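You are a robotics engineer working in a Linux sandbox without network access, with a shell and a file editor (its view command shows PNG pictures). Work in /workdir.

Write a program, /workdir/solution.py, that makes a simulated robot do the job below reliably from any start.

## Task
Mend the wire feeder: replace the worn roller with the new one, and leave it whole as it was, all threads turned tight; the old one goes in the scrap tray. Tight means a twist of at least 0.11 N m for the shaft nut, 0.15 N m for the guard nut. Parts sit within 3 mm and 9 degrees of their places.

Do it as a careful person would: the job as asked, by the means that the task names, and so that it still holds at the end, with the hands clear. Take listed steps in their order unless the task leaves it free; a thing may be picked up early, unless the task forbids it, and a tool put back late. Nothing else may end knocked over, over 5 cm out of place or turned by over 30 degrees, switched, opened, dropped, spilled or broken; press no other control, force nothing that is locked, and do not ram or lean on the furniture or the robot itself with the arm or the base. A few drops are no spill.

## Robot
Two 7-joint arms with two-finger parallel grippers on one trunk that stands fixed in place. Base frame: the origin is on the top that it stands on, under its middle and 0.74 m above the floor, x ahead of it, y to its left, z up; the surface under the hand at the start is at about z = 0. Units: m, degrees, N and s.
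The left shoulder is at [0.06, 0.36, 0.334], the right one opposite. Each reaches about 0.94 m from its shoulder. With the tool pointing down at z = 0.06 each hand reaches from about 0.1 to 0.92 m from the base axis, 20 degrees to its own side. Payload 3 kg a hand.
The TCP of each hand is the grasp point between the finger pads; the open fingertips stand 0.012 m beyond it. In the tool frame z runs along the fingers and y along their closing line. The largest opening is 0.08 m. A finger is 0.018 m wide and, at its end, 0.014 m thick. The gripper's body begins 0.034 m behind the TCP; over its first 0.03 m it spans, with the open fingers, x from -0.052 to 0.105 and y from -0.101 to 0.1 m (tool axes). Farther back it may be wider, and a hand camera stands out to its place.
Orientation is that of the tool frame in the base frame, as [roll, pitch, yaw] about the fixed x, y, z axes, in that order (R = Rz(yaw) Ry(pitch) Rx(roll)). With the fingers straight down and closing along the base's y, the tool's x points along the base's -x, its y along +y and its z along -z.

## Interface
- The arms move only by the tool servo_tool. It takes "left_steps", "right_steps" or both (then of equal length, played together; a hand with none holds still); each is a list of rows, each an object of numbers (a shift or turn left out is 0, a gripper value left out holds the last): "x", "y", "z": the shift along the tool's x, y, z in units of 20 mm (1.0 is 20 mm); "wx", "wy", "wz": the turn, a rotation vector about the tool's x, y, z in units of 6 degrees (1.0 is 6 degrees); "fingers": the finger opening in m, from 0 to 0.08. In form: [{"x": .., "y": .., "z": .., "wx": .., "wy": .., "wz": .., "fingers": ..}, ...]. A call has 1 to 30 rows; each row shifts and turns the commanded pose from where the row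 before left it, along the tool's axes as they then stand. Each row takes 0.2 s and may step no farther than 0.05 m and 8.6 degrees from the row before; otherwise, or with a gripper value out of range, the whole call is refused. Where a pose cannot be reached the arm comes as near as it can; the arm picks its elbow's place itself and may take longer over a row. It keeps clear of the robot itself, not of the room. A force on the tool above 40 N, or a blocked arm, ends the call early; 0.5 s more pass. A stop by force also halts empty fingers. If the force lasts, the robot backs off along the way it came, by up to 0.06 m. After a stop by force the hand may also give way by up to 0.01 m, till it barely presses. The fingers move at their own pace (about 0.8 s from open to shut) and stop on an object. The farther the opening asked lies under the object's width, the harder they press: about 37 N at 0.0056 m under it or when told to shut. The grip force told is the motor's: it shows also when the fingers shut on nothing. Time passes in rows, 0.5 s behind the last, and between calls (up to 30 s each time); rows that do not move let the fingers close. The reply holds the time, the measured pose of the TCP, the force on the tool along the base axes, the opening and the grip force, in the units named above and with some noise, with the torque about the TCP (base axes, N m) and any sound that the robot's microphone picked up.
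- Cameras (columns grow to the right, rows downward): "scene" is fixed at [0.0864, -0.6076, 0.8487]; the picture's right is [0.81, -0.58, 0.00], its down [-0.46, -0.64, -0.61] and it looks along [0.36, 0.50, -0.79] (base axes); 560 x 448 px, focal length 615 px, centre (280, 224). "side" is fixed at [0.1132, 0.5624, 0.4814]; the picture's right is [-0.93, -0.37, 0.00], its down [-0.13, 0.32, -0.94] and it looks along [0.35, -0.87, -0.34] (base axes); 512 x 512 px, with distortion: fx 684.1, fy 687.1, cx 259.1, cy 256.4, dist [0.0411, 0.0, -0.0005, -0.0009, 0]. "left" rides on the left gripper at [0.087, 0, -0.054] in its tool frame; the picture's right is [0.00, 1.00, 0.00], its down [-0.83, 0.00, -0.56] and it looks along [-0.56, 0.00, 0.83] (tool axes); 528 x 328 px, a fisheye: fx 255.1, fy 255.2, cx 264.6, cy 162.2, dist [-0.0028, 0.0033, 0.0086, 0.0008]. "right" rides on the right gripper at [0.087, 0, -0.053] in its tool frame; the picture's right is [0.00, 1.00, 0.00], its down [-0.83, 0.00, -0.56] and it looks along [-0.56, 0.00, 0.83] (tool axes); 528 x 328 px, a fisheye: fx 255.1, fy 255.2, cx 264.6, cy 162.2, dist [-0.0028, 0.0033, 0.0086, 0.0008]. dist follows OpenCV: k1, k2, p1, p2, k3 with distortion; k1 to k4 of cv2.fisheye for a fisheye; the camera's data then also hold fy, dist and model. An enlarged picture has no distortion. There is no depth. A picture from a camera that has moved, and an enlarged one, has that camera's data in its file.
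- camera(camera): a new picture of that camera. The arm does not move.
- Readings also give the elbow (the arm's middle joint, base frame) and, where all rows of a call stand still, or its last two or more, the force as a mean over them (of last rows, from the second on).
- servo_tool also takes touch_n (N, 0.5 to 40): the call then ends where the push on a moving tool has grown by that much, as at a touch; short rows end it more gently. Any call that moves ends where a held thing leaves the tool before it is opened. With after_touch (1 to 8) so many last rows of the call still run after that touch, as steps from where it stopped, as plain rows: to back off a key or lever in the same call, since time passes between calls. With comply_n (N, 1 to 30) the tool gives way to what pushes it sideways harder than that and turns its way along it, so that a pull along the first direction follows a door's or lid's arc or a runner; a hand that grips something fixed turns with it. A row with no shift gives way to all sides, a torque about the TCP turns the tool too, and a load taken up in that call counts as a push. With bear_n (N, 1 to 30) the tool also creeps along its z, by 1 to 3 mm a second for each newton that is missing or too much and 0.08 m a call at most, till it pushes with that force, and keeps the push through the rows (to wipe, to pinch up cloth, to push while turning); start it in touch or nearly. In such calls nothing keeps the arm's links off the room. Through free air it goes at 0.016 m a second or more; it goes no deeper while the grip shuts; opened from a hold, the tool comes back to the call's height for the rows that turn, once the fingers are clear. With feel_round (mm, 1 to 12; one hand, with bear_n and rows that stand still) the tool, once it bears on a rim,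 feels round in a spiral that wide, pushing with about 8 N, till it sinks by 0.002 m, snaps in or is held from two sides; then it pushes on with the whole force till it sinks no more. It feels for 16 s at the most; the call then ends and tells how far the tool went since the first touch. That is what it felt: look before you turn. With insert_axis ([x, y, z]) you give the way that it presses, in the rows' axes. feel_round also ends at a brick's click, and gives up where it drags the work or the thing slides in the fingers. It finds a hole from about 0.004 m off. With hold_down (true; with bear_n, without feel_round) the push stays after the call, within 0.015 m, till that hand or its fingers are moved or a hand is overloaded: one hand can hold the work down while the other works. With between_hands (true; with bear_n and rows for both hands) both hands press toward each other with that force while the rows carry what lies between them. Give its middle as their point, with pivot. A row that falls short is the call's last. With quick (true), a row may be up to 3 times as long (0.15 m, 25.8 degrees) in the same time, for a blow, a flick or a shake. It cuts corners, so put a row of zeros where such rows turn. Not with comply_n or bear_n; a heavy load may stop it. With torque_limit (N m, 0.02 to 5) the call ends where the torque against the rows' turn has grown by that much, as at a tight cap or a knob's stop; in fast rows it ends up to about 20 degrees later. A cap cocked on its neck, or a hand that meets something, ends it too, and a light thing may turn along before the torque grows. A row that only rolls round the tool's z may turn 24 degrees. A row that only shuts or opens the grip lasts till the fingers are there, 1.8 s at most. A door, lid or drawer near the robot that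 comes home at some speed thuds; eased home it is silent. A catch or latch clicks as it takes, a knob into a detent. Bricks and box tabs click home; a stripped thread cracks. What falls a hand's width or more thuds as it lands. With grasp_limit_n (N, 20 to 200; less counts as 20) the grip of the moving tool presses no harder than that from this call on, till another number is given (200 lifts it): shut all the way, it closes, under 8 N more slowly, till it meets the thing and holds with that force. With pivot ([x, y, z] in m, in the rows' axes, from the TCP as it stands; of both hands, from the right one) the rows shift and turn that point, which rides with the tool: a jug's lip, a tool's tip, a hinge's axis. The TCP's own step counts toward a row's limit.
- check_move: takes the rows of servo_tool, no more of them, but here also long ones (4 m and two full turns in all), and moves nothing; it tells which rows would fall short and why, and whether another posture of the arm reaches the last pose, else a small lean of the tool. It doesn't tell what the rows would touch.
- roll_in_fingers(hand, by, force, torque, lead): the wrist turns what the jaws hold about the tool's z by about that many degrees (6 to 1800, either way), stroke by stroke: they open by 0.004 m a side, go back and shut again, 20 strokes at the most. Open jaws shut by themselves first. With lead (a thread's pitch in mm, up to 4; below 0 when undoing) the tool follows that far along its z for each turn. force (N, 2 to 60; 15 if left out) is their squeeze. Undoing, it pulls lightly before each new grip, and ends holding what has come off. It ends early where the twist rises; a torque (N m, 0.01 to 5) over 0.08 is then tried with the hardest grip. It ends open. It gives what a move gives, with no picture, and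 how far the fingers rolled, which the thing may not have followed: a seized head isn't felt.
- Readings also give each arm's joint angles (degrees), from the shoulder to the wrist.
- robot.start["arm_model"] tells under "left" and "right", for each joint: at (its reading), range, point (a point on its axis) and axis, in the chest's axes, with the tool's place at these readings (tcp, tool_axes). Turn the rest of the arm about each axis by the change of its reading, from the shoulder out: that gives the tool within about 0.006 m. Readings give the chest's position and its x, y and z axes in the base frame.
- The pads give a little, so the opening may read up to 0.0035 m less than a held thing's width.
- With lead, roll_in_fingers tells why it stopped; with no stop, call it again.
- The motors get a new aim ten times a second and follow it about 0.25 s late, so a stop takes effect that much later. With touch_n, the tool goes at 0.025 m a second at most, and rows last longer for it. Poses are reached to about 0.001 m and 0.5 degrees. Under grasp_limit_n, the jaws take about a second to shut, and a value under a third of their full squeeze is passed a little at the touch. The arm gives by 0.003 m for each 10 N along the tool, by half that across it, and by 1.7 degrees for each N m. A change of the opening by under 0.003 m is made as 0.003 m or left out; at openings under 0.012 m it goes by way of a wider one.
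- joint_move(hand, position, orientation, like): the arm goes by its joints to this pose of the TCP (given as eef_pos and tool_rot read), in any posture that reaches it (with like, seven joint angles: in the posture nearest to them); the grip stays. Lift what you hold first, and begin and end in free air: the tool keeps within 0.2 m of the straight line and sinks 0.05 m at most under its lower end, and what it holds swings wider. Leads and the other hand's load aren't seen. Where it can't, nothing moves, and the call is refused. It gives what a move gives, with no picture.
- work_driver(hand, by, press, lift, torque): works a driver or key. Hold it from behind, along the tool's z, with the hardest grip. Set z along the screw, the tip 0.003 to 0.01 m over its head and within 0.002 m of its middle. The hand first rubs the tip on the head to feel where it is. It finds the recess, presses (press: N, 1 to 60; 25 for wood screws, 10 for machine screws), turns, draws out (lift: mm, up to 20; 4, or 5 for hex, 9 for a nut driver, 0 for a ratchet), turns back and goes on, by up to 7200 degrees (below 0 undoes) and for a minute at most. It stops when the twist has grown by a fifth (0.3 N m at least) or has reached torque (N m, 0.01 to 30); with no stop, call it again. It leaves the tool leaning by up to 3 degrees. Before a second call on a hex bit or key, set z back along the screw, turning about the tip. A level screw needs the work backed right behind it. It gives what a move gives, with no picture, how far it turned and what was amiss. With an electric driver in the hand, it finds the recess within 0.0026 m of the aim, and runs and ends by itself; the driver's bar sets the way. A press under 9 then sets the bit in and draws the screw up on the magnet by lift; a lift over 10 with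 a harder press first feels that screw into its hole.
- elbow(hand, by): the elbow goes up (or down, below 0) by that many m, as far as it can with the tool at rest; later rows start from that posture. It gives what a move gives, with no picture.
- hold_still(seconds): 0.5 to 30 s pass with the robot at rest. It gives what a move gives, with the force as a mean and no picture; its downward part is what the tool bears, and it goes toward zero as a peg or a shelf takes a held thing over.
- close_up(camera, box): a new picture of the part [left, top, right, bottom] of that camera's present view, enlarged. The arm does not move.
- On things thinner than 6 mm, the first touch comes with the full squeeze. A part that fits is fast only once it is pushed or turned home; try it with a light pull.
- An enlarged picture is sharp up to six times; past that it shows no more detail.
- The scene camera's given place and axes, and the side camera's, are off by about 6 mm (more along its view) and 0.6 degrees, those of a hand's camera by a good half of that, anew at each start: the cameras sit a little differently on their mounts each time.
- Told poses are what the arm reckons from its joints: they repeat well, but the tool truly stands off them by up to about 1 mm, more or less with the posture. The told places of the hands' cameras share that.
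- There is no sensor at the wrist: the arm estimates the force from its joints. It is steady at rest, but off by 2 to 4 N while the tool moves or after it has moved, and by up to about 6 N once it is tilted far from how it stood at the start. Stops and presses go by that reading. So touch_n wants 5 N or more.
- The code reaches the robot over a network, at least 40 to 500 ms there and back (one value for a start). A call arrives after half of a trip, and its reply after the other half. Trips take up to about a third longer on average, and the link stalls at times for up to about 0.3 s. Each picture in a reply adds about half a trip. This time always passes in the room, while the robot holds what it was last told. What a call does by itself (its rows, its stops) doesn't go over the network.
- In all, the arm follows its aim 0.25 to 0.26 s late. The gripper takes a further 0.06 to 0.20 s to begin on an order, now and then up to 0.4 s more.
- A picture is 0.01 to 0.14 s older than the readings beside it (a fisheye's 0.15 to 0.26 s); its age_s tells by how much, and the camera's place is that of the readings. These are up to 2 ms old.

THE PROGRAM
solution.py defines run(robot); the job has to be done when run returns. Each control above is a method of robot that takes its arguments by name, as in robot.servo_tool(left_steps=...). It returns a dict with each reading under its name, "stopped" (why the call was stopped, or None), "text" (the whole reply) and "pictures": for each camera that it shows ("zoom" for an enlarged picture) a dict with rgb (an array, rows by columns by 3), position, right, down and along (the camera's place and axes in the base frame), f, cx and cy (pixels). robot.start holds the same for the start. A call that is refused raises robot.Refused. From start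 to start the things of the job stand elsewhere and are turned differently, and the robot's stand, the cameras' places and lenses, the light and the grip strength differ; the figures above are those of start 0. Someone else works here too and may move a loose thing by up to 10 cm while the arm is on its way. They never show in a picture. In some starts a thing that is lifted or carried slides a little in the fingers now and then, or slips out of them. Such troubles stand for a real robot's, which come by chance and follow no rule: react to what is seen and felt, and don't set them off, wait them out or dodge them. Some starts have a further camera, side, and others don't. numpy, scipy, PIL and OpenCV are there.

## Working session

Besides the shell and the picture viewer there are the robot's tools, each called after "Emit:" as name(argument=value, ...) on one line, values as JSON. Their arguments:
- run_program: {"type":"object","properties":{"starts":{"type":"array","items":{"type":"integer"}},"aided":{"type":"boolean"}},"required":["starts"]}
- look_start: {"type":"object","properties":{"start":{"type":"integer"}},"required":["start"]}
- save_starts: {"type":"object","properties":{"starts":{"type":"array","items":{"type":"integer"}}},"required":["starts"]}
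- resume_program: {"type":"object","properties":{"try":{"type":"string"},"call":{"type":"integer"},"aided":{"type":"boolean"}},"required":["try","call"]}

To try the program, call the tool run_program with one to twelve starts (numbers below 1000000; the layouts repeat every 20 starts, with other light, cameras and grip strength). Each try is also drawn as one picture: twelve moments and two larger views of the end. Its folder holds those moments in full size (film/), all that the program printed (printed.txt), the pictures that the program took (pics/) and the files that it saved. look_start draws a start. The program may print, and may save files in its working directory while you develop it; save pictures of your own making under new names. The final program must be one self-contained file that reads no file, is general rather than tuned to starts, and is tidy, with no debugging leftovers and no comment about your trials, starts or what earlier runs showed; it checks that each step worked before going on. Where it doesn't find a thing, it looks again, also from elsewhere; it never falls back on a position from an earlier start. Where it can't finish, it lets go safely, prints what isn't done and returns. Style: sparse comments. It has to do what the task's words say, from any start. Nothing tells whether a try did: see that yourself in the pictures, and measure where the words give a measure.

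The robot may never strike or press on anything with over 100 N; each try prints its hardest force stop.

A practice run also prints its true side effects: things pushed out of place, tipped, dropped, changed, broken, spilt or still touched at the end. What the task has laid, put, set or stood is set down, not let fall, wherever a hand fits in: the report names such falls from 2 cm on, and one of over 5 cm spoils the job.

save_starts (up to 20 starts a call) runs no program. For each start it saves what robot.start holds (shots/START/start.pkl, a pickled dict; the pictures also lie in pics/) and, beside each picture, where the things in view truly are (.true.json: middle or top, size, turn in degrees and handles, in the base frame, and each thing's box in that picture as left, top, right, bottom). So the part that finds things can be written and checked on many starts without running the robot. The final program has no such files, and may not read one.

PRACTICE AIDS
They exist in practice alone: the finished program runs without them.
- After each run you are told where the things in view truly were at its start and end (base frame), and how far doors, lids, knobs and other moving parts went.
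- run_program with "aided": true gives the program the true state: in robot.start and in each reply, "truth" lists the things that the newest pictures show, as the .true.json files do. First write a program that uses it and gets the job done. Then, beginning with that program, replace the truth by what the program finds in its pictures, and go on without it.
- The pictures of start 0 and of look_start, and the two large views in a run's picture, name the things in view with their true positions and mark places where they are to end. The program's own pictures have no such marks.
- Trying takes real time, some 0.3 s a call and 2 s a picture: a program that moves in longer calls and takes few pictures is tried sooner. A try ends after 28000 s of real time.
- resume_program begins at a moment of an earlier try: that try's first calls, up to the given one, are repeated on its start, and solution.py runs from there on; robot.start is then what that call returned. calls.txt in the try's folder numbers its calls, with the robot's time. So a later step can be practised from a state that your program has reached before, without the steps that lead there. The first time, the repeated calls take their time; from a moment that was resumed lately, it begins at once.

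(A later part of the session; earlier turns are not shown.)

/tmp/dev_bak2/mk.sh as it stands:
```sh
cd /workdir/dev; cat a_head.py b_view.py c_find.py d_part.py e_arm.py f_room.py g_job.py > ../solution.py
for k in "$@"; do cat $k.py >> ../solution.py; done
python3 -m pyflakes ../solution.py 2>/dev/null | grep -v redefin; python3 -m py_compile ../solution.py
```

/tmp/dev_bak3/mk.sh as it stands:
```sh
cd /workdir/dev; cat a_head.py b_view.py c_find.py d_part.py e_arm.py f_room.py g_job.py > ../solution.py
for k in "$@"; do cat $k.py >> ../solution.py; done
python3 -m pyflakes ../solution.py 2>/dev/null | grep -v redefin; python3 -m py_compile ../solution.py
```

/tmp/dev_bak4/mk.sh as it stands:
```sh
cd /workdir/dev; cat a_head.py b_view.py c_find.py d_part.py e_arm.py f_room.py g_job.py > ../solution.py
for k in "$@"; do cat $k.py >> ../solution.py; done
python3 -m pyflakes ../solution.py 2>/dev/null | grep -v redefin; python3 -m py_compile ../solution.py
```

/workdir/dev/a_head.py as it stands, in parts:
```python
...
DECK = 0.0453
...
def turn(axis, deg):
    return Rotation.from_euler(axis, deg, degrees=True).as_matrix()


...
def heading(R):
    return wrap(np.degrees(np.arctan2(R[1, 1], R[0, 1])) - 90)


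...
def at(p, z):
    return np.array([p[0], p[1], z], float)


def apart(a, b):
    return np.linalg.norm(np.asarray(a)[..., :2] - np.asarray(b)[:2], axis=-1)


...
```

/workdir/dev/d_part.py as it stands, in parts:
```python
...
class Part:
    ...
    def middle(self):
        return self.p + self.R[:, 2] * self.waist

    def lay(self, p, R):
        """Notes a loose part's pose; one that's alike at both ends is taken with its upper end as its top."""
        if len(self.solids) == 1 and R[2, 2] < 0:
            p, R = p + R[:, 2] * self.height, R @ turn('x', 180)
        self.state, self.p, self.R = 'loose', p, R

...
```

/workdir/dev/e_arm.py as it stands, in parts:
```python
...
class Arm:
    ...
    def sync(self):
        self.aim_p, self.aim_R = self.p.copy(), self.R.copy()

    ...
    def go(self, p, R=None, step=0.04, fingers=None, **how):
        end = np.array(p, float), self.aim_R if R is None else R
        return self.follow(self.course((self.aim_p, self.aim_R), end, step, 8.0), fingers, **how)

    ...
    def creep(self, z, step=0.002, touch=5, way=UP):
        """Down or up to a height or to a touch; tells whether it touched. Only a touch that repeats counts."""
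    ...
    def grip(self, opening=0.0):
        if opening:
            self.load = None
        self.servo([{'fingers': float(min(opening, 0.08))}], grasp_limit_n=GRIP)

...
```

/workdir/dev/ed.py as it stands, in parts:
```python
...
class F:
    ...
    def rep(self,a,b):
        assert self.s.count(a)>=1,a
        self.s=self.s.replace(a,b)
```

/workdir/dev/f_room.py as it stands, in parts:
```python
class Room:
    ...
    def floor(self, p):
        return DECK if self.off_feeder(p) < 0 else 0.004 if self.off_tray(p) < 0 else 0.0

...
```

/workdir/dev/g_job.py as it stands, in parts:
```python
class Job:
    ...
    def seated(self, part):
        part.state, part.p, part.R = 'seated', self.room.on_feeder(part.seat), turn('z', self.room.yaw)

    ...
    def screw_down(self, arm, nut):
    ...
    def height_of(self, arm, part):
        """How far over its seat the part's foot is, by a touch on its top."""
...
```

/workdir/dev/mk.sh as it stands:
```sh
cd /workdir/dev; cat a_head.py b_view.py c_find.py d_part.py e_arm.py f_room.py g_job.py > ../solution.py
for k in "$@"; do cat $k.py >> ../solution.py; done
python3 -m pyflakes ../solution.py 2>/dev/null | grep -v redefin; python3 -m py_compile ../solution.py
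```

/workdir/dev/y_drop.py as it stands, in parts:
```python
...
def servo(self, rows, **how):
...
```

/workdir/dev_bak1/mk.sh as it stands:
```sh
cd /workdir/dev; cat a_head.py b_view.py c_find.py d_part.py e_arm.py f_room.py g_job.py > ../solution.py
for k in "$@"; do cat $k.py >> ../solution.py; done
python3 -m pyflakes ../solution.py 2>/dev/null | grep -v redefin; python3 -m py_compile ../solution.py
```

```bash
cd /workdir; cat dev/c_find.py; cat dev/z_dbg.py; cat dev/lg.sh
```

```text
def yellow(rgb):
    red, blue, _ = tones(rgb)
    return ramp(-blue, 0.3, 0.6) * ramp(red, 0.62, 0.45) * ramp(red, -0.1, 0.05)


def green(rgb):
    return ramp(-tones(rgb)[0], 0.15, 0.35)


def crimson(rgb):
    red, blue, _ = tones(rgb)
    return ramp(red + blue, 0.3, 0.7) * ramp(red, 0.2, 0.5)


def rust(rgb):
    red, blue, _ = tones(rgb)
    return ramp(red, 0.15, 0.35) * ramp(blue, -0.7, -0.5)


def black(rgb):
    """Dark, or slate blue where it mirrors the light."""
    red, blue, light = tones(rgb)
    dark = ramp(light + 0.5 * np.maximum(np.abs(red), -blue), 0.48, 0.28)
    return np.maximum(dark, ramp(blue, 0.05, 0.13) * ramp(light, 1.15, 0.95))


def steel(rgb):
    red, blue, light = tones(rgb)
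    return ramp(blue, 0.04, 0.12) * ramp(light, 0.42, 0.62)


def grey(rgb):
    red, blue, _ = tones(rgb)
    return ramp(np.maximum(np.abs(red), -blue), 0.3, 0.15)


def blend(views, points, tone, unseen=0.0):
    total, count = 0.0, 0
    for view in views:
        rgb, seen = view.sample(points)
        total, count = total + tone(rgb) * seen, count + seen
    return np.where(count > 0, total / np.maximum(count, 1), unseen).astype(np.float32)


def share(mask):
    return (mask / max(mask.sum(), 1)).astype(np.float32)


def best_match(image, points, stencils, allowed=1.0):
    """Score, place and key of the best among (key, stencil) pairs."""
    best = (-np.inf, None, None)
    for key, stencil in stencils:
        score = cv2.filter2D(image, -1, stencil, borderType=cv2.BORDER_CONSTANT) * allowed
        cell = np.unravel_index(score.argmax(), score.shape)
        if score[cell] > best[0]:
            best = (float(score[cell]), points[cell], key)
    return best


def find_feeder(views):
    """Score, foot of the shaft and heading of the feeder, roughly."""
    points, local = grid(WORK, 0.42, 0.004, DECK), grid((0, 0), 0.2, 0.004, 0)

    def stencil(yaw):
        q = local @ turn('z', yaw)
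        box, deck = slab(q, *CASE), slab(q, *PLATE)
        spool = np.linalg.norm(q[..., :2] - SPOOL, axis=-1)
        frame = (box < 0) & (deck > 0) & (spool > 0.055)
        return share(frame) - 0.5 * share(deck < 0) - 0.25 * share(spool < 0.035) - 0.25 * share((box > 0) & (box < 0.025))

    image = blend(views, points, yellow)
    yaw = best_match(image, points, ((a, stencil(a)) for a in range(-180, 180, 6)))[2]
    score, p, yaw = best_match(image, points, ((a, stencil(a)) for a in range(yaw - 5, yaw + 6)))
    return score, at(p, 0), yaw


def fit_deck(views, shaft, yaw, fix):
    """Fits the feeder's place and the camera's mount to the deck's edges; gives the share that fits."""
    centre, half = np.array(PLATE[0]), np.array(PLATE[1])
    normals = np.repeat([[1, 0], [-1, 0], [0, 1], [0, -1]], 24, axis=0)
    along = np.tile(np.linspace(-0.9, 0.9, 24), 4)[:, None] * normals[:, ::-1]
    rim = np.c_[centre + half * (normals + along), np.full(96, DECK)]
    normals = np.c_[normals, np.zeros(96)]
    x = np.r_[shaft[:2], np.radians(yaw), fix]
    pose = lambda x: (at(x, 0), turn('z', np.degrees(x[2])))

    def misses(x):
        p, R = pose(x)
        out = []
        for view, rays, used in sights:
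            view.mount(x[3:])
            d = rays @ view.R.T
            hit = view.p + d * ((DECK - view.p[2]) / d[:, 2:])
            out.append((((hit - p) @ R - rim[used]) * normals[used]).sum(1))
        return np.concatenate(out)

    for reach, noise in ((0.011, 0.004), (0.008, 0.002), (0.005, 0.0007), (0.003, 0.0003)):
        p, R = pose(x)
        sights = []
        for view in views:
            view.mount(x[3:])
            found, step = view.trace(p + rim @ R.T, normals @ R.T, reach, lambda c: c[..., 1] - c[..., 2] / 1.17)
            used = step > 0.04
            sights.append((view, ((found - view.p) @ view.R)[used], used))
        soften = lambda e: np.sign(e) * np.sqrt(np.log1p(e * e))
        prior = [0.003] * 3 + [0.006] * 3
        x = least_squares(lambda x: np.r_[0.5 * soften(misses(x) / noise), x[3:] / prior], x, x_scale=0.001).x
    return (np.abs(misses(x)) < 0.001).sum() / (96 * len(views)), at(x, 0), np.degrees(x[2]), x[3:]


def find_tray(views, near, span):
    points, local = grid(near, span + 0.08, 0.002, 0.022), grid((0, 0), 0.09, 0.002, 0)

    def stencil(yaw):
        d = slab(local, (0, 0), TRAY, yaw)
        return share(d < 0) - 0.5 * share((d > 0) & (d < 0.015))

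    score, p, yaw = best_match(blend(views, points, green, 0.3), points, ((a, stencil(a)) for a in range(0, 180, 4)))
    return score, at(p, 0), yaw


def table_map(views):
    """Which cells of the map show bare table in at least one of the views."""
    bare = np.zeros(MAP.shape[:2], np.uint8)
    for view in views:
        rgb, seen = view.sample(MAP)
        red, blue, light = tones(cv2.GaussianBlur(rgb, (0, 0), 1.0))
        plain = seen & (np.abs(red) < 0.07) & (blue < 0.07) & (blue > -0.12) & (light > 0.45)
        bare |= cv2.morphologyEx(plain.astype(np.uint8), cv2.MORPH_OPEN, np.ones((5, 5), np.uint8))
    _, labels, stats, _ = cv2.connectedComponentsWithStats(bare, connectivity=4)
    return labels == 1 + stats[1:, cv2.CC_STAT_AREA].argmax()


def change_map(before, after):
    """How thickly new edges lie in each cell of the map."""
    points, total, count = MAP + UP * 0.012, 0.0, 0
    for old, new in zip(before, after):
        fresh = np.hypot(*new.slopes) > 25 + 1.4 * cv2.dilate(np.hypot(*old.slopes), np.ones((5, 5)))
        fresh = cv2.GaussianBlur(np.float32(fresh), (0, 0), 2)
        seen = new.sample(points)[1]
        total, count = total + seen * cv2.remap(fresh, np.float32(new.project(points)), None, cv2.INTER_LINEAR), count + seen
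    return cv2.GaussianBlur(total / np.maximum(count, 1) ** 0.7, (0, 0), 1.8)


def shadow(view, solids, centre, half, res):
    """Which cells of a level grid the solids cover, as the view sees them."""
    n = round(half / res)
    mask = np.zeros((2 * n + 1, 2 * n + 1), np.uint8)
    for solid in solids:
        q = view.p + (solid - view.p) * ((centre[2] - view.p[2]) / (solid[:, 2:] - view.p[2]))
        corners = np.round(((q - centre)[:, 1::-1] / res + n) * 16).astype(np.int32)
        cv2.fillConvexPoly(mask, cv2.convexHull(corners), 1, shift=4)
    return mask > 0


def match_outline(view, part, near, span, turns, res, allowed=None):
    """Score, foot and turn of the upright part where its colour fills its outline best."""
    centre = near + UP * part.height / 2
    half = part.reach + 0.006
    points = grid(centre, span + half, res, centre[2])

    def stencil(R):
        mask = shadow(view, [near + solid @ R.T for solid in part.opaque], centre, half, res)
        return share(mask) - share(~mask & (distance_transform_edt(~mask) * res < 0.003))

    allowed = (apart(points, near) <= span) & (True if allowed is None else allowed(points))
    image = blend([view], points, part.tone, 0.4)
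    score, p, R = best_match(image, points, ((R, stencil(R)) for R in turns), allowed)
    return score, at(p, near[2]), R


def match_square(view, top, span):
    """Contrast, middle and heading of a roller's square hole."""
    points, local = grid(top, span + 0.012, 0.0002, top[2]), grid((0, 0), 0.011, 0.0002, 0)

    def stencil(yaw):
        d = slab(local, (0, 0), (0.0045, 0.0045), yaw)
        return share((d < 0) & (d > -0.0025)) - share((d > 0) & (d < 0.0025))

    image = blend([view], points, lambda rgb: -np.log(rgb.mean(-1) + 0.1))
    level = np.median(image[apart(points, top) < 0.015])
    image = ramp(image - level, 0.1, 0.45).astype(np.float32)
    allowed = apart(points, top) <= span
    yaw = best_match(image, points, ((a, stencil(a)) for a in range(0, 90, 6)), allowed)[2]
    return best_match(image, points, ((a, stencil(a)) for a in range(yaw - 5, yaw + 6)), allowed)


def fit_pose(views, part, near, span, relief):
    """Score, foot and turn of the part, lying any way round, where its edges fit those in the views best."""
    rng = np.random.default_rng(0)
    middle = UP * part.height / 2
    corners = np.concatenate([s if len(s) == 8 else s.reshape(-1, 2, 3)[::3].reshape(-1, 3) for s in part.solids]) - middle
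    body, size = np.r_[corners, corners / 2], np.linalg.norm(corners, axis=1).max()
    ground = grid(near, span + size + 0.02, 0.001, 0)
    heights = relief(ground)

    def score(c, R, slack):
        fit = np.mean([1 - np.minimum(view.misses(part, c - R @ middle, R) / slack, 1) ** 2 for view in views], axis=(0, 2))
        points = c[:, None] + body @ R.transpose(0, 2, 1)
        sunk = on_map(heights, points, ground[0, 0], 0.001) - points[..., 2]
        afloat = ramp(-sunk.max(1), 0.002, 0.006) * (c[:, 2] < DECK)
        return fit - 1.5 * ramp(sunk, 0.001, slack + 0.004).mean(1) - 0.2 * afloat

    n = int(60000 * max(1.0, span / 0.02) ** 1.6)
    c, R = near + rng.uniform(-span, span, (n, 3)), Rotation.from_quat(rng.normal(size=(n, 4))).as_matrix()
    R[::8] = turn('z', rng.uniform(0, 360, (len(R[::8]), 1)))
    floor = np.minimum(on_map(heights, c, ground[0, 0], 0.001), DECK)
    c[:, 2] = floor - (R[:, 2] @ corners.T).min(1) + np.maximum(0, rng.uniform(-1, 1, n)) * (0.01 + 1.2 * floor)
    for slack, n in ((0.005, 3000), (0.004, 1500), (0.003, 600), (0.002, 200), (0.0013, 80), (0.001, 30)):
        s = np.concatenate([score(c[i:i + 3000], R[i:i + 3000], slack) for i in range(0, len(c), 3000)])
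        best = np.argsort(-s)[:n]
        c, R, s = c[best], R[best], s[best]
        for _ in range(12 if n > 500 else 40):
            shift, swing = slack * rng.uniform(0.1, 0.6, (n, 1)) * rng.normal(size=(2, n, 3))
            c2, R2 = c + shift, Rotation.from_rotvec(1.5 * swing / size).as_matrix() @ R
            s2 = score(c2, R2, slack)
            gain = s2 > s
            c[gain], R[gain], s[gain] = c2[gain], R2[gain], s2[gain]
    k = s.argmax()
    return s[k], c[k] - R[k] @ middle, R[k]


# ---- development logging
import pickle, traceback, time as _time
_f = open('log.txt', 'w')
LOG, TRUTH, NOW, DEPTH = [], {}, [0.0], [0]
TRUE_NAME = {'guard': 'roller guard', 'yoke': 'pressure yoke', 'collar': 'shaft collar'}
np.set_printoptions(precision=4, suppress=True, linewidth=250)
def P(*a): print('%6.1f' % NOW[0], ' ' * DEPTH[0], *a, file=_f, flush=True)
def mm(v): return (np.asarray(v) * 1000).round(1)
class Spy:
    def __init__(self, robot): self._r = robot; self.start = robot.start; self.Refused = robot.Refused; self.n = 0; self.upd(robot.start)
    def fill(self):
        for side in ('left', 'right'): self.start['pictures'].setdefault(side, dict(f=255.1, cx=264.6, cy=162.2, rgb=np.zeros((328, 528, 3))))
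        return self
    def upd(self, r):
        NOW[0] = r.get('time', NOW[0])
        for t in r.get('truth') or []:
            t['c'] = np.array(t.get('centre', t.get('top'))); t['t'] = NOW[0]; TRUTH[t['name']] = t
    def __getattr__(self, name):
        def call(**kw):
            self.n += 1
            r = getattr(self._r, name)(**kw); self.upd(r)
            if name == 'check_move':
                if 'short' in r['text']: P('   no reach:', r['text'][29:110])
            elif r.get('stopped') and ('as much as was asked' not in r['stopped']): P('   #%d' % self.n, name, 'STOP', r['stopped'][:150])
            return r
        return call
def tr(part):
    t = TRUTH.get(TRUE_NAME.get(part.name, part.name))
    return 'true %s y%s t%s' % (mm(t['c']).astype(int), t['yaw'], t.get('tilt')) if t else 'true ?'
def brief(a):
    if isinstance(a, Part): return a.name
    if isinstance(a, Arm): return a.side[0].upper()
    if isinstance(a, np.ndarray): return 'y%.0f/p%.0f' % (heading(a), pitch_of(a)) if a.ndim == 2 else str(mm(a))
    if isinstance(a, tuple): return '(' + ' '.join(map(brief, a)) + ')'
    if isinstance(a, list): return '[%d]' % len(a)
    if isinstance(a, float): return '%.4f' % a
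    return str(a)
def spy(cls, name, enter=False):
    f = getattr(cls, name)
    def g(self, *a, **k):
        if enter: P('>', name, *map(brief, a), '#%d' % SPY.n)
        DEPTH[0] += 1
        try: r = f(self, *a, **k)
        finally: DEPTH[0] -= 1
        arm = next((x for x in (self, *a) if isinstance(x, Arm)), None); part = next((x for x in a if isinstance(x, Part)), None)
        if not enter or r is not None:
            P(name, *([] if enter else map(brief, a)), '->', brief(r), *(['| tcp', mm(arm.p), 'F', arm.force, 'w', arm.width, 'q3', round(arm.q[2])] if arm and name not in ('choose', 'inspect') else []), *(['| est', mm(part.p), '%.0f t%.0f %s' % (heading(part.R), tilt_of(part.R), part.state), tr(part)] if part and part.p is not None and name != 'choose' else []))
        return r
    setattr(cls, name, g)
for n in ('remove', 'fit', 'search', 'pick', 'slide_on', 'unscrew', 'screw_down', 'scrap', 'park', 'locate', 'drag', 'prop_up', 'lay_down'): spy(Job, n, True)
for n in ('measure_feeder', 'inspect', 'choose', 'close_on', 'set_down', 'twist_of', 'height_of', 'still_there', 'draw_up', 'find_tray_again'): spy(Job, n)
spy(Arm, 'creep'); spy(Arm, 'swing_to'); spy(Arm, 'carry')
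_look = Arm.look
def look(self, *a):
    v = _look(self, *a)
    pic = dict(v.pic); pic['rgb'] = cv2.imencode('.jpg', pic['rgb'], [1, 95])[1]
    LOG.append(dict(t=NOW[0], n=SPY.n, pic=pic, R=self.R.copy(), p=self.p.copy(), w=self.width, fix=self.fix.copy(), white=np.ones(3) if self.white is None else self.white.copy(), side=self.side, args=a, truth={k: dict(t) for k, t in TRUTH.items()}))
    return v
Arm.look = look
_roll = Arm.roll
def roll(self, by, first=0.0):
    z = self.p[2]; _roll(self, by, first)
    if abs(by) > 100 and self.width < 0.027: P('roll %d dz %.1f' % (by, (self.p[2] - z) * 1e3), mm(self.p), 'F', self.force, 'Tz', self.torque[2], 'w', self.width, self.q.round().astype(int), *[tr(p) for p in (JOB.guard_nut, JOB.shaft_nut) if apart(JOB.room.on_feeder(p.seat), self.p) < 0.01])
Arm.roll = roll
_cl = Arm.check_load
def check_load(self):
    try: _cl(self)
    except Slipped as e: P('SLIP', e.args[0].name, mm(e.args[0].p)); print('slip', e.args[0].name, 'z%d' % (e.args[0].p[2] * 1e3), end='; '); raise
Arm.check_load = check_load
_fp = fit_pose
def fit_pose(views, part, near, span, relief):
    s, p, R = r = _fp(views, part, near, span, relief)
    P('fit_pose %d views %.2f' % (len(views), s), mm(p + R[:, 2] * part.height / 2), 't%.0f' % tilt_of(R), tr(part)); return r
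_se = Job.search
def search(self, part):
    first = part.p is None; _se(self, part)
    if not first: print('found', part.name, mm(part.p - self.room.shaft).astype(int), 't%.0f' % tilt_of(part.R), end='; ')
Job.search = search
_run, _init, _work = run, Job.__init__, Job.work
def init(self, robot):
    global JOB
    JOB = self; _init(self, robot)
def work(self):
    try: _work(self)
    except Exception: P(traceback.format_exc()); raise
Job.__init__, Job.work = init, work
def run(robot):
    global SPY
    SPY = Spy(robot).fill()
    try: _run(SPY)
    except Exception as e:
        P(traceback.format_exc()); print('CRASH', repr(e), end='')
    finally:
        P('end', mm(JOB.room.shaft) if JOB.room.shaft is not None else None, JOB.room.yaw); pickle.dump(LOG, open('log.pkl', 'wb'))
# usage: lg.sh run from_pattern [n]
sed -n "/$2/,\$p" /workdir/runs/$1/log.txt | grep -v "roll -\?[0-9]\|close_on L .* nut -> True\|^ *File\|^    [a-z]\|\^^\|Traceback" | sed 's/  */ /g; s/\[ /[/g; s/ \]/]/g' | cut -c1-${4:-170} | head -${3:-40}
```

```bash
cd /workdir; bash dev/lg.sh 057_start421 "fit yoke" 90 200
```

```text
 767.5 > fit yoke #459
 767.5 > pick L yoke #459
 767.5 choose L [104] yoke -> ([248. -170.5 34.9] y-0/p-12 0.0800)
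 774.0 still_there L yoke -> True | tcp [248.1 -171.1 94.9] F [0.8 0.2 0.2] w 0.0794 q3 -10 | est [249.2 -170.5 0.] 180 t0 loose true [250 -170 15] y90.0 t0
 778.4 creep 0.0349 -> False | tcp [248.5 -171.1 35.2] F [0.2 0.3 0.6] w 0.0794 q3 -10
 780.2 close_on L yoke -> True | tcp [248.5 -171.2 35.2] F [0.3 0.1 1.1] w 0.0693 q3 -10 | est [249.2 -170.5 0.] 180 t0 held true [250 -171 15] y90.0 t0
 780.2 pick -> True | tcp [248.5 -171.2 35.2] F [0.3 0.1 1.1] w 0.0693 q3 -10 | est [249.2 -170.5 0.] 180 t0 held true [250 -171 15] y90.0 t0
 780.2 > slide_on L yoke #466
 780.2 choose L [1] yoke -> ([345.7 -230.3 80.2] y180/p-12 0.0780)
 783.1 carry [211.7 -120.1 0.] y-0/p-12 -> True | tcp [212.1 -120.1 67.7] F [0.7 0.1 -0.9] w 0.0693 q3 -12
 784.4 INJECT yoke [212.3 -120. 87.2]
 787.5 SLIP yoke [213.1 -120.2 51.9]
 787.5 > search yoke #471
 787.5 > locate yoke [213.1 -120.2 51.9] 0.0407 #471
 807.5 fit_pose 3 views 0.60 [215.3 -119.9 15.4] t5 true [214 -120 15] y90.0 t0
 807.5 locate -> (0.1382 [216.5 -119.7 -0.] y180/p-175) | est [213.1 -120.2 51.9] 180 t0 lost true [214 -120 15] y90.0 t0
 807.5 > fit yoke #484
 807.5 > pick L yoke #484
 807.5 choose L [100] yoke -> ([212.4 -120.2 34.6] y-0/p-17 0.0800)
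 827.0 still_there L yoke -> True | tcp [212.9 -121.2 94.9] F [-0.5 -0.1 1.2] w 0.0801 q3 -12 | est [216.5 -119.7 -0.] 180 t5 loose true [214 -120 15] y90.0 t0
 831.5 creep 0.0346 -> False | tcp [212.3 -120.9 34.7] F [1.1 0.7 1.3] w 0.0801 q3 -14
 833.2 close_on L yoke -> True | tcp [212.5 -120.6 34.8] F [1. 0.1 1.1] w 0.0693 q3 -14 | est [216.5 -119.7 -0.] 180 t5 held true [214 -120 15] y90.0 t0
 833.2 pick -> True | tcp [212.5 -120.6 34.8] F [1. 0.1 1.1] w 0.0693 q3 -14 | est [216.5 -119.7 -0.] 180 t5 held true [214 -120 15] y90.0 t0
 833.2 > slide_on L yoke #491
 833.2 choose L [1] yoke -> ([346.2 -230.3 80.] y-180/p-12 0.0780)
 835.5 INJECT yoke [211.1 -120.6 68.3]
 838.8 SLIP yoke [215.1 -120.1 33.4]
 838.8 > search yoke #495
 838.8 > locate yoke [215.1 -120.1 33.4] 0.0407 #495
 859.4 fit_pose 3 views 0.59 [215.5 -119.5 15.4] t5 true [214 -120 15] y90.0 t0
 859.4 locate -> (0.1345 [216.7 -119. -0.1] y179/p-176) | est [215.1 -120.1 33.4] 180 t5 lost true [214 -120 15] y90.0 t0
 859.4 > fit yoke #508
 859.4 > pick L yoke #508
 859.4 choose L [100] yoke -> ([212.9 -120.1 34.6] y-1/p-16 0.0800)
 878.5 still_there L yoke -> True | tcp [212.4 -121.8 94.4] F [0.1 0.9 0.] w 0.0779 q3 -16 | est [216.7 -119. -0.1] 179 t5 loose true [214 -120 15] y90.0 t0
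 882.9 creep 0.0346 -> False | tcp [212.8 -120.1 34.8] F [0.1 0.2 0.1] w 0.0779 q3 -16
 884.5 close_on L yoke -> True | tcp [212.7 -120. 34.8] F [0.2 0.2 0.1] w 0.0695 q3 -16 | est [216.7 -119. -0.1] 179 t5 held true [214 -119 15] y90.0 t0
 884.5 pick -> True | tcp [212.7 -120. 34.8] F [0.2 0.2 0.1] w 0.0695 q3 -16 | est [216.7 -119. -0.1] 179 t5 held true [214 -119 15] y90.0 t0
 884.5 > slide_on L yoke #515
 884.5 choose L [1] yoke -> ([346.4 -230.3 80.1] y180/p-12 0.0780)
 886.4 carry [211.7 -120.1 0.] y-1/p-16 -> True | tcp [211.9 -120.2 69.1] F [0.7 -0.8 -0.8] w 0.0695 q3 -16
 894.5 carry [211.7 -120.1 0.] y180/p-12 -> True | tcp [211.9 -120.3 89.2] F [-0.1 1.5 -1.8] w 0.0693 q3 20
 899.3 carry [347.4 -230.3 112.1] y180/p-12 -> True | tcp [347.7 -230.3 127.4] F [0.4 1.4 -1.4] w 0.0693 q3 16
 902.6 creep 0.1011 -> False | tcp [347.6 -230.3 101.1] F [0.2 1.2 -2.2] w 0.0693 q3 15
 906.6 creep 0.0761 -> True | tcp [346.4 -231.2 98.3] F [-0.2 0.7 -1.4] w 0.0693 q3 16
 925.3 creep 0.0761 -> True | tcp [345.7 -232.1 98.4] F [0.7 1.1 -1.3] w 0.0693 q3 18
 933.4 #528 servo_tool STOP stopped in row 5 (left hand): it sank and bears again, or is held from two sides; the commanded pose is now the measured one
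 933.4 slide_on -> True | tcp [350.7 -236.9 80.2] F [0.1 0.7 0.1] w 0.0693 q3 18 | est [216.7 -119. -0.1] 179 t5 held true [351 -237 60] y-90.0 t5
 939.5 creep 0.0980 -> False | tcp [345.5 -230.6 97.8] F [-0.1 1.2 -1.1] w 0.0 q3 14
 943.3 creep 0.0830 -> True | tcp [345.3 -231.2 88.2] F [0.3 1.2 -0.3] w 0.0 q3 14
 945.1 height_of L yoke -> 0.0002 | tcp [345.3 -229.8 169.6] F [0.4 0.4 0.5] w 0.0 q3 16 | est [345. -230.3 45.] -0 t0 seated true [350 -237 60] y-90.0 t5
 945.1 > fit guard #535
 945.1 > pick L guard #535
 945.1 choose L [52] guard -> ([210.1 46.4 21.] y-0/p0 0.0273)
 951.9 inspect L guard [210.1 46.4 0.] 0.0120 -> True | est [209.5 46.8 0.] 90 t0 loose true [210 46 11] y0.0 t0
 955.9 still_there L guard -> True | tcp [209.2 47.3 58.6] F [0.5 0.5 -1.1] w 0.0271 q3 7 | est [209.5 46.8 0.] 90 t0 loose true [210 46 11] y0.0 t0
 959.0 creep 0.0210 -> False | tcp [210. 46.7 20.9] F [-0.3 -0.3 -0.3] w 0.0271 q3 0
 960.4 close_on L guard -> True | tcp [210.1 46.7 21.] F [0.1 -0.1 1.3] w 0.0132 q3 0 | est [209.5 46.8 0.] 90 t0 held true [210 47 11] y0.0 t0
 960.4 pick -> True | tcp [210.1 46.7 21.] F [0.1 -0.1 1.3] w 0.0132 q3 0 | est [209.5 46.8 0.] 90 t0 held true [210 47 11] y0.0 t0
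 960.4 > slide_on L guard #544
 966.0 carry [318.1 -230.9 140.] y-90/p0 -> True | tcp [319.3 -230.5 170.4] F [0.1 0.4 -2.1] w 0.0132 q3 16
 971.5 creep 0.1120 -> True | tcp [318.2 -231.1 128.6] F [-0.1 1.1 1.] w 0.0132 q3 15
 974.4 #550 servo_tool STOP stopped in row 5 (left hand): it sank and bears again, or is held from two sides; the commanded pose is now the measured one
 974.4 slide_on -> True | tcp [317.7 -229.9 116.1] F [0.2 0.4 -0.6] w 0.0132 q3 15 | est [209.5 46.8 0.] 90 t0 held true [318 -230 106] y-90.0 t0
 979.1 creep 0.1390 -> False | tcp [317.7 -230.1 138.7] F [0.7 1.2 -1.8] w 0.0 q3 15
 982.8 creep 0.1240 -> True | tcp [318. -230.8 129.4] F [1.3 1.1 -0.9] w 0.0 q3 15
 984.2 height_of L guard -> 0.0004 | tcp [317.4 -230.3 169.6] F [0.8 1.5 -0.4] w 0.0 q3 16 | est [318. -230.3 95.] -0 t0 seated true [318 -230 106] y-90.0 t0
 984.2 > fit guard nut #557
 984.2 > pick L guard nut #557
 984.2 choose L [1560] guard nut -> ([178.1 -98.3 19.8] y-127/p0 0.0375)
 987.8 inspect L guard nut [178.1 -98.3 0.] 0.0120 -> True | est [178.3 -99.1 0.] 0 t0 loose true [178 -98 10] y-90.0 t0
 991.4 still_there L guard nut -> True | tcp [177.9 -99.1 58.3] F [-0.4 0.2 0.7] w 0.0381 q3 20 | est [178.3 -99.1 0.] 0 t0 loose true [178 -98 10] y-90.0 t0
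 994.5 creep 0.0198 -> False | tcp [178.4 -99.2 20.6] F [-0.3 1.5 -0.4] w 0.0381 q3 15
 995.7 pick -> True | tcp [178.4 -99. 20.6] F [-0.2 1.6 0.] w 0.0238 q3 15 | est [178.3 -99.1 0.] 0 t0 held true [179 -99 10] y-91.0 t0
 995.7 > slide_on L guard nut #566
1000.2 carry [317.9 -278.2 139.6] y-90/p0 -> True | tcp [318.3 -277.8 170.] F [-0.2 0.8 -1.2] w 0.0238 q3 17
1005.8 creep 0.1216 -> True | tcp [317.9 -278.7 125.8] F [1.2 0.4 -0.3] w 0.0238 q3 16
1005.8 slide_on -> True | tcp [317.9 -278.7 125.8] F [1.2 0.4 -0.3] w 0.0238 q3 16 | est [178.3 -99.1 0.] 0 t0 held true [318 -278 114] y-55.0 t0
1005.8 > screw_down L guard nut #571
1122.4 twist_of L 0.1387 -> 0.2946 | tcp [317.9 -278.1 118.6] F [-0.6 0.2 0.7] w 0.0238 q3 26
1127.0 creep 0.1400 -> False | tcp [317.9 -278.2 140.2] F [-0.6 0.9 -0.1] w 0.0 q3 23
1130.6 creep 0.1250 -> True | tcp [318.4 -278.4 130.5] F [-0.3 0.8 0.2] w 0.0 q3 22
1131.7 height_of L guard nut -> 0.0005 | tcp [318.3 -278.2 170.] F [0.6 0.4 0.] w 0.0 q3 24 | est [317.9 -278.3 99.] -0 t0 seated true [318 -278 108] y-86.0 t0
1137.0 end [318. -230.3 0.] -0.07933868544624445
```

```bash
cd /workdir; cat runs/05*/log.txt runs/04*/log.txt 2>/dev/null | grep -o "y-\?[0-9.]* t[0-9]*$" | awk '{print $2}' | sort | uniq -c | sort -k2.2n | head -20; grep -h "fit_pose" runs/05*/log.txt | grep -v "true ?" | awk '{print}' | sed 's/  */ /g' | grep "y-\?[0-9.]* t[0-9]$" | awk -F' ' '{print}' | grep " 1[45]\] y" | head -30
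```

```text
      1 t102
      1 t103
      1 t106
      1 t141
      1 t22
      1 t40
      1 t42
      1 t44
      1 t70
      2 t56
      2 t89
      3 t179
      3 t39
      3 t55
      3 t57
      4 t38
      4 t85
      5 t29
      5 t7
      6 t24
 667.6 fit_pose 3 views 0.59 [ 252.2 -137.5 13.2] t13 true [ 252 -138 15] y-42.0 t8
 252.5 fit_pose 3 views 0.55 [ 260.5 -128.5 13.7] t7 true [ 261 -130 15] y-27.0 t0
 214.5 fit_pose 3 views 0.62 [ 244.3 -120.3 13.2] t11 true [ 245 -121 15] y-26.0 t8
 789.4 fit_pose 3 views 0.62 [ 216.5 -119.4 15.2] t6 true [ 215 -121 15] y90.0 t0
 315.4 fit_pose 3 views 0.37 [ 399.8 -105. 91.5] t2 true [ 494 -106 15] y125.0 t9
 370.5 fit_pose 3 views 0.23 [237.6 -84.8 37.3] t90 true [ 494 -106 15] y125.0 t9
 396.4 fit_pose 3 views 0.26 [239.7 -24.9 53.5] t84 true [ 494 -106 15] y125.0 t9
 427.6 fit_pose 3 views 0.73 [ 493.5 -106. 14.1] t15 true [ 494 -106 15] y125.0 t9
 807.5 fit_pose 3 views 0.60 [ 215.3 -119.9 15.4] t5 true [ 214 -120 15] y90.0 t0
 859.4 fit_pose 3 views 0.59 [ 215.5 -119.5 15.4] t5 true [ 214 -120 15] y90.0 t0
 800.3 fit_pose 3 views 0.40 [ 404.8 -110.6 83.9] t16 true [ 299 -130 15] y-89.0 t0
 851.9 fit_pose 3 views 0.56 [ 299.3 -130.1 15.4] t2 true [ 299 -130 15] y-89.0 t0
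 885.7 fit_pose 3 views 0.50 [ 300.5 -129.9 16.1] t7 true [ 299 -130 15] y-89.0 t0
```

```bash
cd /workdir; cat dev/ed.py; python3 - <<'E'
import sys; sys.path.insert(0,'/workdir/dev')
from ed import F
with F('g_job') as f:
    f.rep("""        elif part is not self.yoke and tilt < 14 and middle[2] - part.height / 2 < room.floor(p) + 0.003 < DECK:
            part.lay(at(middle, room.floor(p)), turn('z', heading(part.R)))""",
"""        elif tilt < (9 if part.recline else 14) and middle[2] - part.height / 2 < room.floor(p) + 0.003 < DECK:
            part.lay(at(part.middle(), room.floor(p)), turn('z', heading(part.R)))""")
    f.rep("""            for _ in range(3):
                arm.creep(goal[2] - 0.004)
                if arm.p[2] < goal[2] + 0.0016:
                    return True
                arm.servo([{'z': 0.0}] * 5, bear_n=8, feel_round=2 if part is self.yoke else 3, insert_axis=(-R[2]).tolist())
                arm.sync()
                # The part may have slid down in the fingers, so the hand stops a little early.
                if 'two sides' in (arm.stopped or '') and arm.p[2] < goal[2] + 0.007:
                    return True
            arm.go(at(arm.aim_p, start[2]), step=0.005)
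        return False
""", """            if self.sink(arm, part, goal[2]) and abs((arm.p - goal) @ R[:, 1]) < 0.003:
                return True
            arm.creep(start[2], step=0.005, touch=15)
        return False

    def sink(self, arm, part, z):
        \"\"\"Feels the held part down till the hand is at a height; tells whether it got there.\"\"\"
        for _ in range(3):
            arm.creep(z - 0.004)
            if arm.p[2] < z + 0.0016:
                return True
            arm.servo([{'z': 0.0}] * 5, bear_n=8, feel_round=2 if part is self.yoke else 3, insert_axis=(-arm.aim_R[2]).tolist())
            arm.sync()
            # The part may have slid down in the fingers, so the hand stops a little early.
            if 'two sides' in (arm.stopped or '') and arm.p[2] < z + 0.007:
                return True
        return False
""")
    f.rep("""            self.seated(part)
            if part.tight:
                self.screw_down(arm, part)
            arm.grip(part.width + 0.01)
            self.seated(part)
            if abs(self.height_of(arm, part)) < 0.002:
                return
""", """            self.seated(part)
            # The yoke stands as high beside its pins as on them.
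            astray = part is self.yoke and apart(arm.p + arm.R @ part.offset, part.p) > 0.003
            if part.tight:
                self.screw_down(arm, part)
            arm.grip(part.width + 0.01)
            self.seated(part)
            if abs(self.height_of(arm, part)) < 0.002 and not astray:
                return
""")
E
grep -h "slide_on ->" runs/05[4-7]*/log.txt | sed 's/  */ /g; s/\[ /[/g' | awk '{print}' | grep -v "true \[[0-9]* -[0-9]* \(1[01][0-9]\|8[0-9]\|5[0-9]\|69\|7[0-9]\)\]" | cut -c1-170 | head -40
```

```text
import re
class F:
    def __init__(self,n): self.p='/workdir/dev/%s.py'%n; self.s=open(self.p).read()
    def __enter__(self): return self
    def __exit__(self,t,*a):
        if t is None: open(self.p,'w').write(self.s)
    def sub(self,name,new):
        m=re.search(r'^    def %s\(.*?(?=\n    def |\n    # |\n\ndef |\n\nclass |\Z)'%name, self.s, re.S|re.M); assert m,name
        self.s=self.s[:m.start()]+(new.strip('\n')+'\n' if new else '')+self.s[m.end()+(0 if new else 1):]
    def fn(self,name,new):
        m=re.search(r'^def %s\(.*?(?=\n\n\S|\Z)'%name, self.s, re.S|re.M); assert m,name
        self.s=self.s[:m.start()]+new.strip('\n')+'\n'+self.s[m.end():]
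    def rep(self,a,b):
        assert self.s.count(a)>=1,a
        self.s=self.s.replace(a,b)
 840.7 slide_on -> True | tcp [345.8 -229.8 80.4] F [-1.2 0.6 1.6] w 0.0694 q3 7 | est [250.5 -170.7 0.1] -179 t0 held true [345 -230 60] y-90.0 t0
 474.9 slide_on -> False | tcp [258. -204.7 19.2] F [0.6 2.1 0.7] w 0.0371 q3 4 | est [257.6 -204.3 0. ] 51 t0 held true [257 -205 8] y-128.0 t0
 773.6 slide_on -> True | tcp [396.9 -229.3 85.8] F [0. 0.9 0.6] w 0.0689 q3 31 | est [298.4 -211.8 4. ] -180 t0 held true [395 -230 60] y-91.0 t0
 454.5 slide_on -> False | tcp [434.6 -98. 18.8] F [-0.6 -0.8 2.7] w 0.035 q3 -15 | est [435.1 -98. 0. ] 57 t0 held true [435 -98 8] y-122.0 t0
 731.2 slide_on -> True | tcp [346.2 -129.9 79.4] F [-0.3 0.1 2.7] w 0.0696 q3 12 | est [249.3 -130.6 0. ] -180 t0 held true [345 -130 60] y-90.0 t0
 866.1 slide_on -> True | tcp [396.4 -129.5 79.9] F [0.2 0.3 2.3] w 0.0694 q3 18 | est [299.2 -141.9 0.1] -180 t0 held true [395 -130 60] y-90.0 t0
 716.3 slide_on -> True | tcp [395.9 -129.8 77. ] F [1.1 0.6 1. ] w 0.0696 q3 16 | est [254.1 -134.6 -1.9] 48 t13 held true [395 -130 61] y-89.0 t1
 482.3 slide_on -> False | tcp [202.7 -248. 19.3] F [0.3 -2.1 1.3] w 0.0374 q3 17 | est [201.5 -248.5 0. ] 86 t0 held true [203 -248 8] y86.0 t0
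 579.2 slide_on -> False | tcp [466.3 -159.8 18.4] F [1.6 1.7 -0.7] w 0.0367 q3 -10 | est [464.2 -159.8 0. ] 71 t0 held true [464 -160 8] y-20.0 t0
 958.3 slide_on -> True | tcp [398.2 -129.5 78.2] F [1. 3.7 0.5] w 0.0697 q3 26 | est [303.9 -142.7 2. ] 2 t59 held true [395 -130 60] y-90.0 t1
 826.0 slide_on -> False | tcp [147.6 -128. 15.6] F [0.4 -2.5 2.8] w 0.0694 q3 3 | est [144.5 -129.1 30.7] 40 t172 held true [148 -129 15] y-50.0 t180
 891.0 slide_on -> False | tcp [157.8 -129.8 17.3] F [-1.5 -2.4 1.4] w 0.0691 q3 10 | est [157.6 -131.3 33.2] 0 t177 held true [158 -129 15] y-91.0 t180
 956.5 slide_on -> False | tcp [156.7 -154. 17.5] F [-0.5 -3.2 1.1] w 0.0693 q3 9 | est [159.6 -154.2 32.6] 1 t177 held true [159 -154 15] y-90.0 t180
1023.4 slide_on -> False | tcp [143.8 -129.2 17.8] F [-0.2 -0.4 3.4] w 0.0691 q3 13 | est [150.9 -129.5 32.6] 2 t168 held true [148 -129 15] y-89.0 t180
1097.6 slide_on -> False | tcp [197.2 -154.7 15.8] F [-0.4 -5.5 3.8] w 0.0694 q3 -6 | est [191.1 -154.6 32.1] 178 t175 held true [193 -155 15] y88.0 t180
1193.1 slide_on -> True | tcp [397.8 -130. 79.1] F [-1.6 -2. 3.6] w 0.0694 q3 16 | est [152.3 -153.7 2.2] -180 t61 held true [395 -130 61] y-90.0 t2
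1268.8 slide_on -> False | tcp [235.3 -44.8 20.9] F [0.7 -2.8 4.6] w 0.0133 q3 11 | est [234.6 -43.2 0. ] 1 t0 held true [235 -44 11] y-89.0 t0
 444.7 slide_on -> False | tcp [266.9 -382.8 18.5] F [-0.3 1.2 2.2] w 0.036 q3 26 | est [266.5 -383. 0. ] 0 t0 held true [266 -383 8] y-179.0 t0
 738.3 slide_on -> False | tcp [247.4 -152.1 22.5] F [1.3 -1.4 -1.4] w 0.0696 q3 13 | est [273.4 -150.7 1.3] 2 t59 held true [259 -151 10] y-88.0 t58
 886.0 slide_on -> False | tcp [202. -159.8 20.5] F [1.3 1.8 -1.3] w 0.0696 q3 -14 | est [204.6 -187.5 1.4] -85 t61 held true [203 -172 10] y-175.0 t58
 954.1 slide_on -> True | tcp [395.9 -130.3 84.2] F [-0.7 -2. -0.8] w 0.0691 q3 11 | est [300.3 -143. 0. ] -180 t0 held true [395 -130 60] y-90.0 t0
 698.0 slide_on -> False | tcp [142. -90. 20.3] F [-0.1 0.8 1.5] w 0.0697 q3 -1 | est [160.2 -65.5 14.8] -127 t91 held true [150 -79 15] y143.0 t91
 760.4 slide_on -> False | tcp [243.1 -214.7 20.7] F [-1. 0.5 -0.6] w 0.07 q3 46 | est [242.3 -183.9 15. ] -89 t91 held true [242 -201 15] y-179.0 t91
 835.6 slide_on -> False | tcp [242.2 -213.2 19.3] F [-0.4 0.6 0.6] w 0.0697 q3 42 | est [242.1 -182.8 14.5] -90 t90 held true [242 -199 15] y180.0 t91
 906.0 slide_on -> False | tcp [243.4 -213. 20.4] F [-1.7 0.3 -0.1] w 0.0697 q3 49 | est [241.2 -181.5 14.6] -86 t90 held true [242 -198 15] y-176.0 t91
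 981.3 slide_on -> False | tcp [243.4 -223.3 19.9] F [-1.5 0.5 0.2] w 0.0697 q3 45 | est [242.4 -193. 14.4] -89 t89 held true [243 -209 15] y-179.0 t91
1056.7 slide_on -> False | tcp [243.4 -217. 20.3] F [-0.2 0.7 2.9] w 0.0697 q3 43 | est [242.3 -185.5 14.8] -89 t91 held true [243 -202 15] y-179.0 t91
1131.2 slide_on -> False | tcp [242.8 -219.1 19.7] F [-1.3 -0.2 0. ] w 0.0696 q3 44 | est [240.4 -188.2 14.8] -85 t91 held true [241 -204 15] y-176.0 t91
1207.4 slide_on -> False | tcp [242.8 -220.3 20.2] F [-1.6 -0.5 0.2] w 0.0697 q3 41 | est [243.6 -190.1 14.5] -91 t90 held true [243 -206 15] y180.0 t91
 866.4 slide_on -> False | tcp [232.9 -118.5 21.5] F [0.1 -0.6 2.6] w 0.0697 q3 -18 | est [209.3 -116.9 0.4] 179 t58 held true [223 -118 10] y90.0 t58
 950.9 slide_on -> False | tcp [180.9 -15.9 21.9] F [1.6 1. 0.2] w 0.0695 q3 -117 | est [179.5 -42.7 1.9] -90 t59 held true [181 -28 10] y-180.0 t58
1027.6 slide_on -> False | tcp [179.3 -15. 22.1] F [1.1 -0.1 0.9] w 0.0695 q3 -117 | est [178.7 -41.1 1.5] -90 t59 held true [179 -27 10] y180.0 t58
1105.2 slide_on -> False | tcp [179.1 -15.5 20.2] F [0.9 -0.2 1.2] w 0.0697 q3 -117 | est [179.2 -42.2 1. ] -91 t59 held true [179 -28 10] y180.0 t58
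1182.1 slide_on -> False | tcp [178.1 -14.6 21.4] F [2.4 -0.3 1.4] w 0.0695 q3 -118 | est [177.8 -41.7 1.5] -90 t60 held true [178 -27 10] y-180.0 t58
1259.8 slide_on -> False | tcp [179.4 -13.7 21.9] F [1.1 0.4 1.1] w 0.0695 q3 -118 | est [178.4 -41.6 1.5] -90 t60 held true [179 -27 10] y-180.0 t58
1338.3 slide_on -> False | tcp [179.2 -14.2 21.3] F [1.8 0.6 1.4] w 0.0695 q3 -118 | est [179. -41.1 1.8] -91 t59 held true [179 -27 10] y180.0 t58
1416.8 slide_on -> False | tcp [178.6 -14.4 22.3] F [1. -0.2 0.9] w 0.0695 q3 -117 | est [179.4 -41.3 1.7] -90 t59 held true [179 -27 10] y-179.0 t58
 490.4 slide_on -> False | tcp [268.3 -382.2 18.4] F [-0.3 2.2 1.6] w 0.036 q3 62 | est [266.8 -382.7 0. ] 0 t0 held true [266 -383 8] y-179.0 t0
 761.6 slide_on -> True | tcp [397.2 -129.7 80. ] F [-1.6 1.8 0.4] w 0.0693 q3 25 | est [299.6 -106.5 0. ] -180 t0 held true [395 -130 60] y-90.0 t0
 630.3 slide_on -> True | tcp [396.3 -129.3 80.6] F [-1.5 -0.9 2.1] w 0.0692 q3 24 | est [300.4 -141.8 0. ] -180 t0 held true [395 -130 60] y-90.0 t1
```

```bash
cd /workdir; cat > dev/x_t.py <<'E'


_ho = Job.height_of
ONCE = set()
def height_of(self, arm, part):
    h = _ho(self, arm, part)
    if part is self.yoke and part.name not in ONCE and part.state == 'seated':
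        ONCE.add(part.name); return 0.003
    return h
Job.height_of = height_of
E
bash dev/mk.sh z_dbg y_drop x_t
```

```text
(no output)
```

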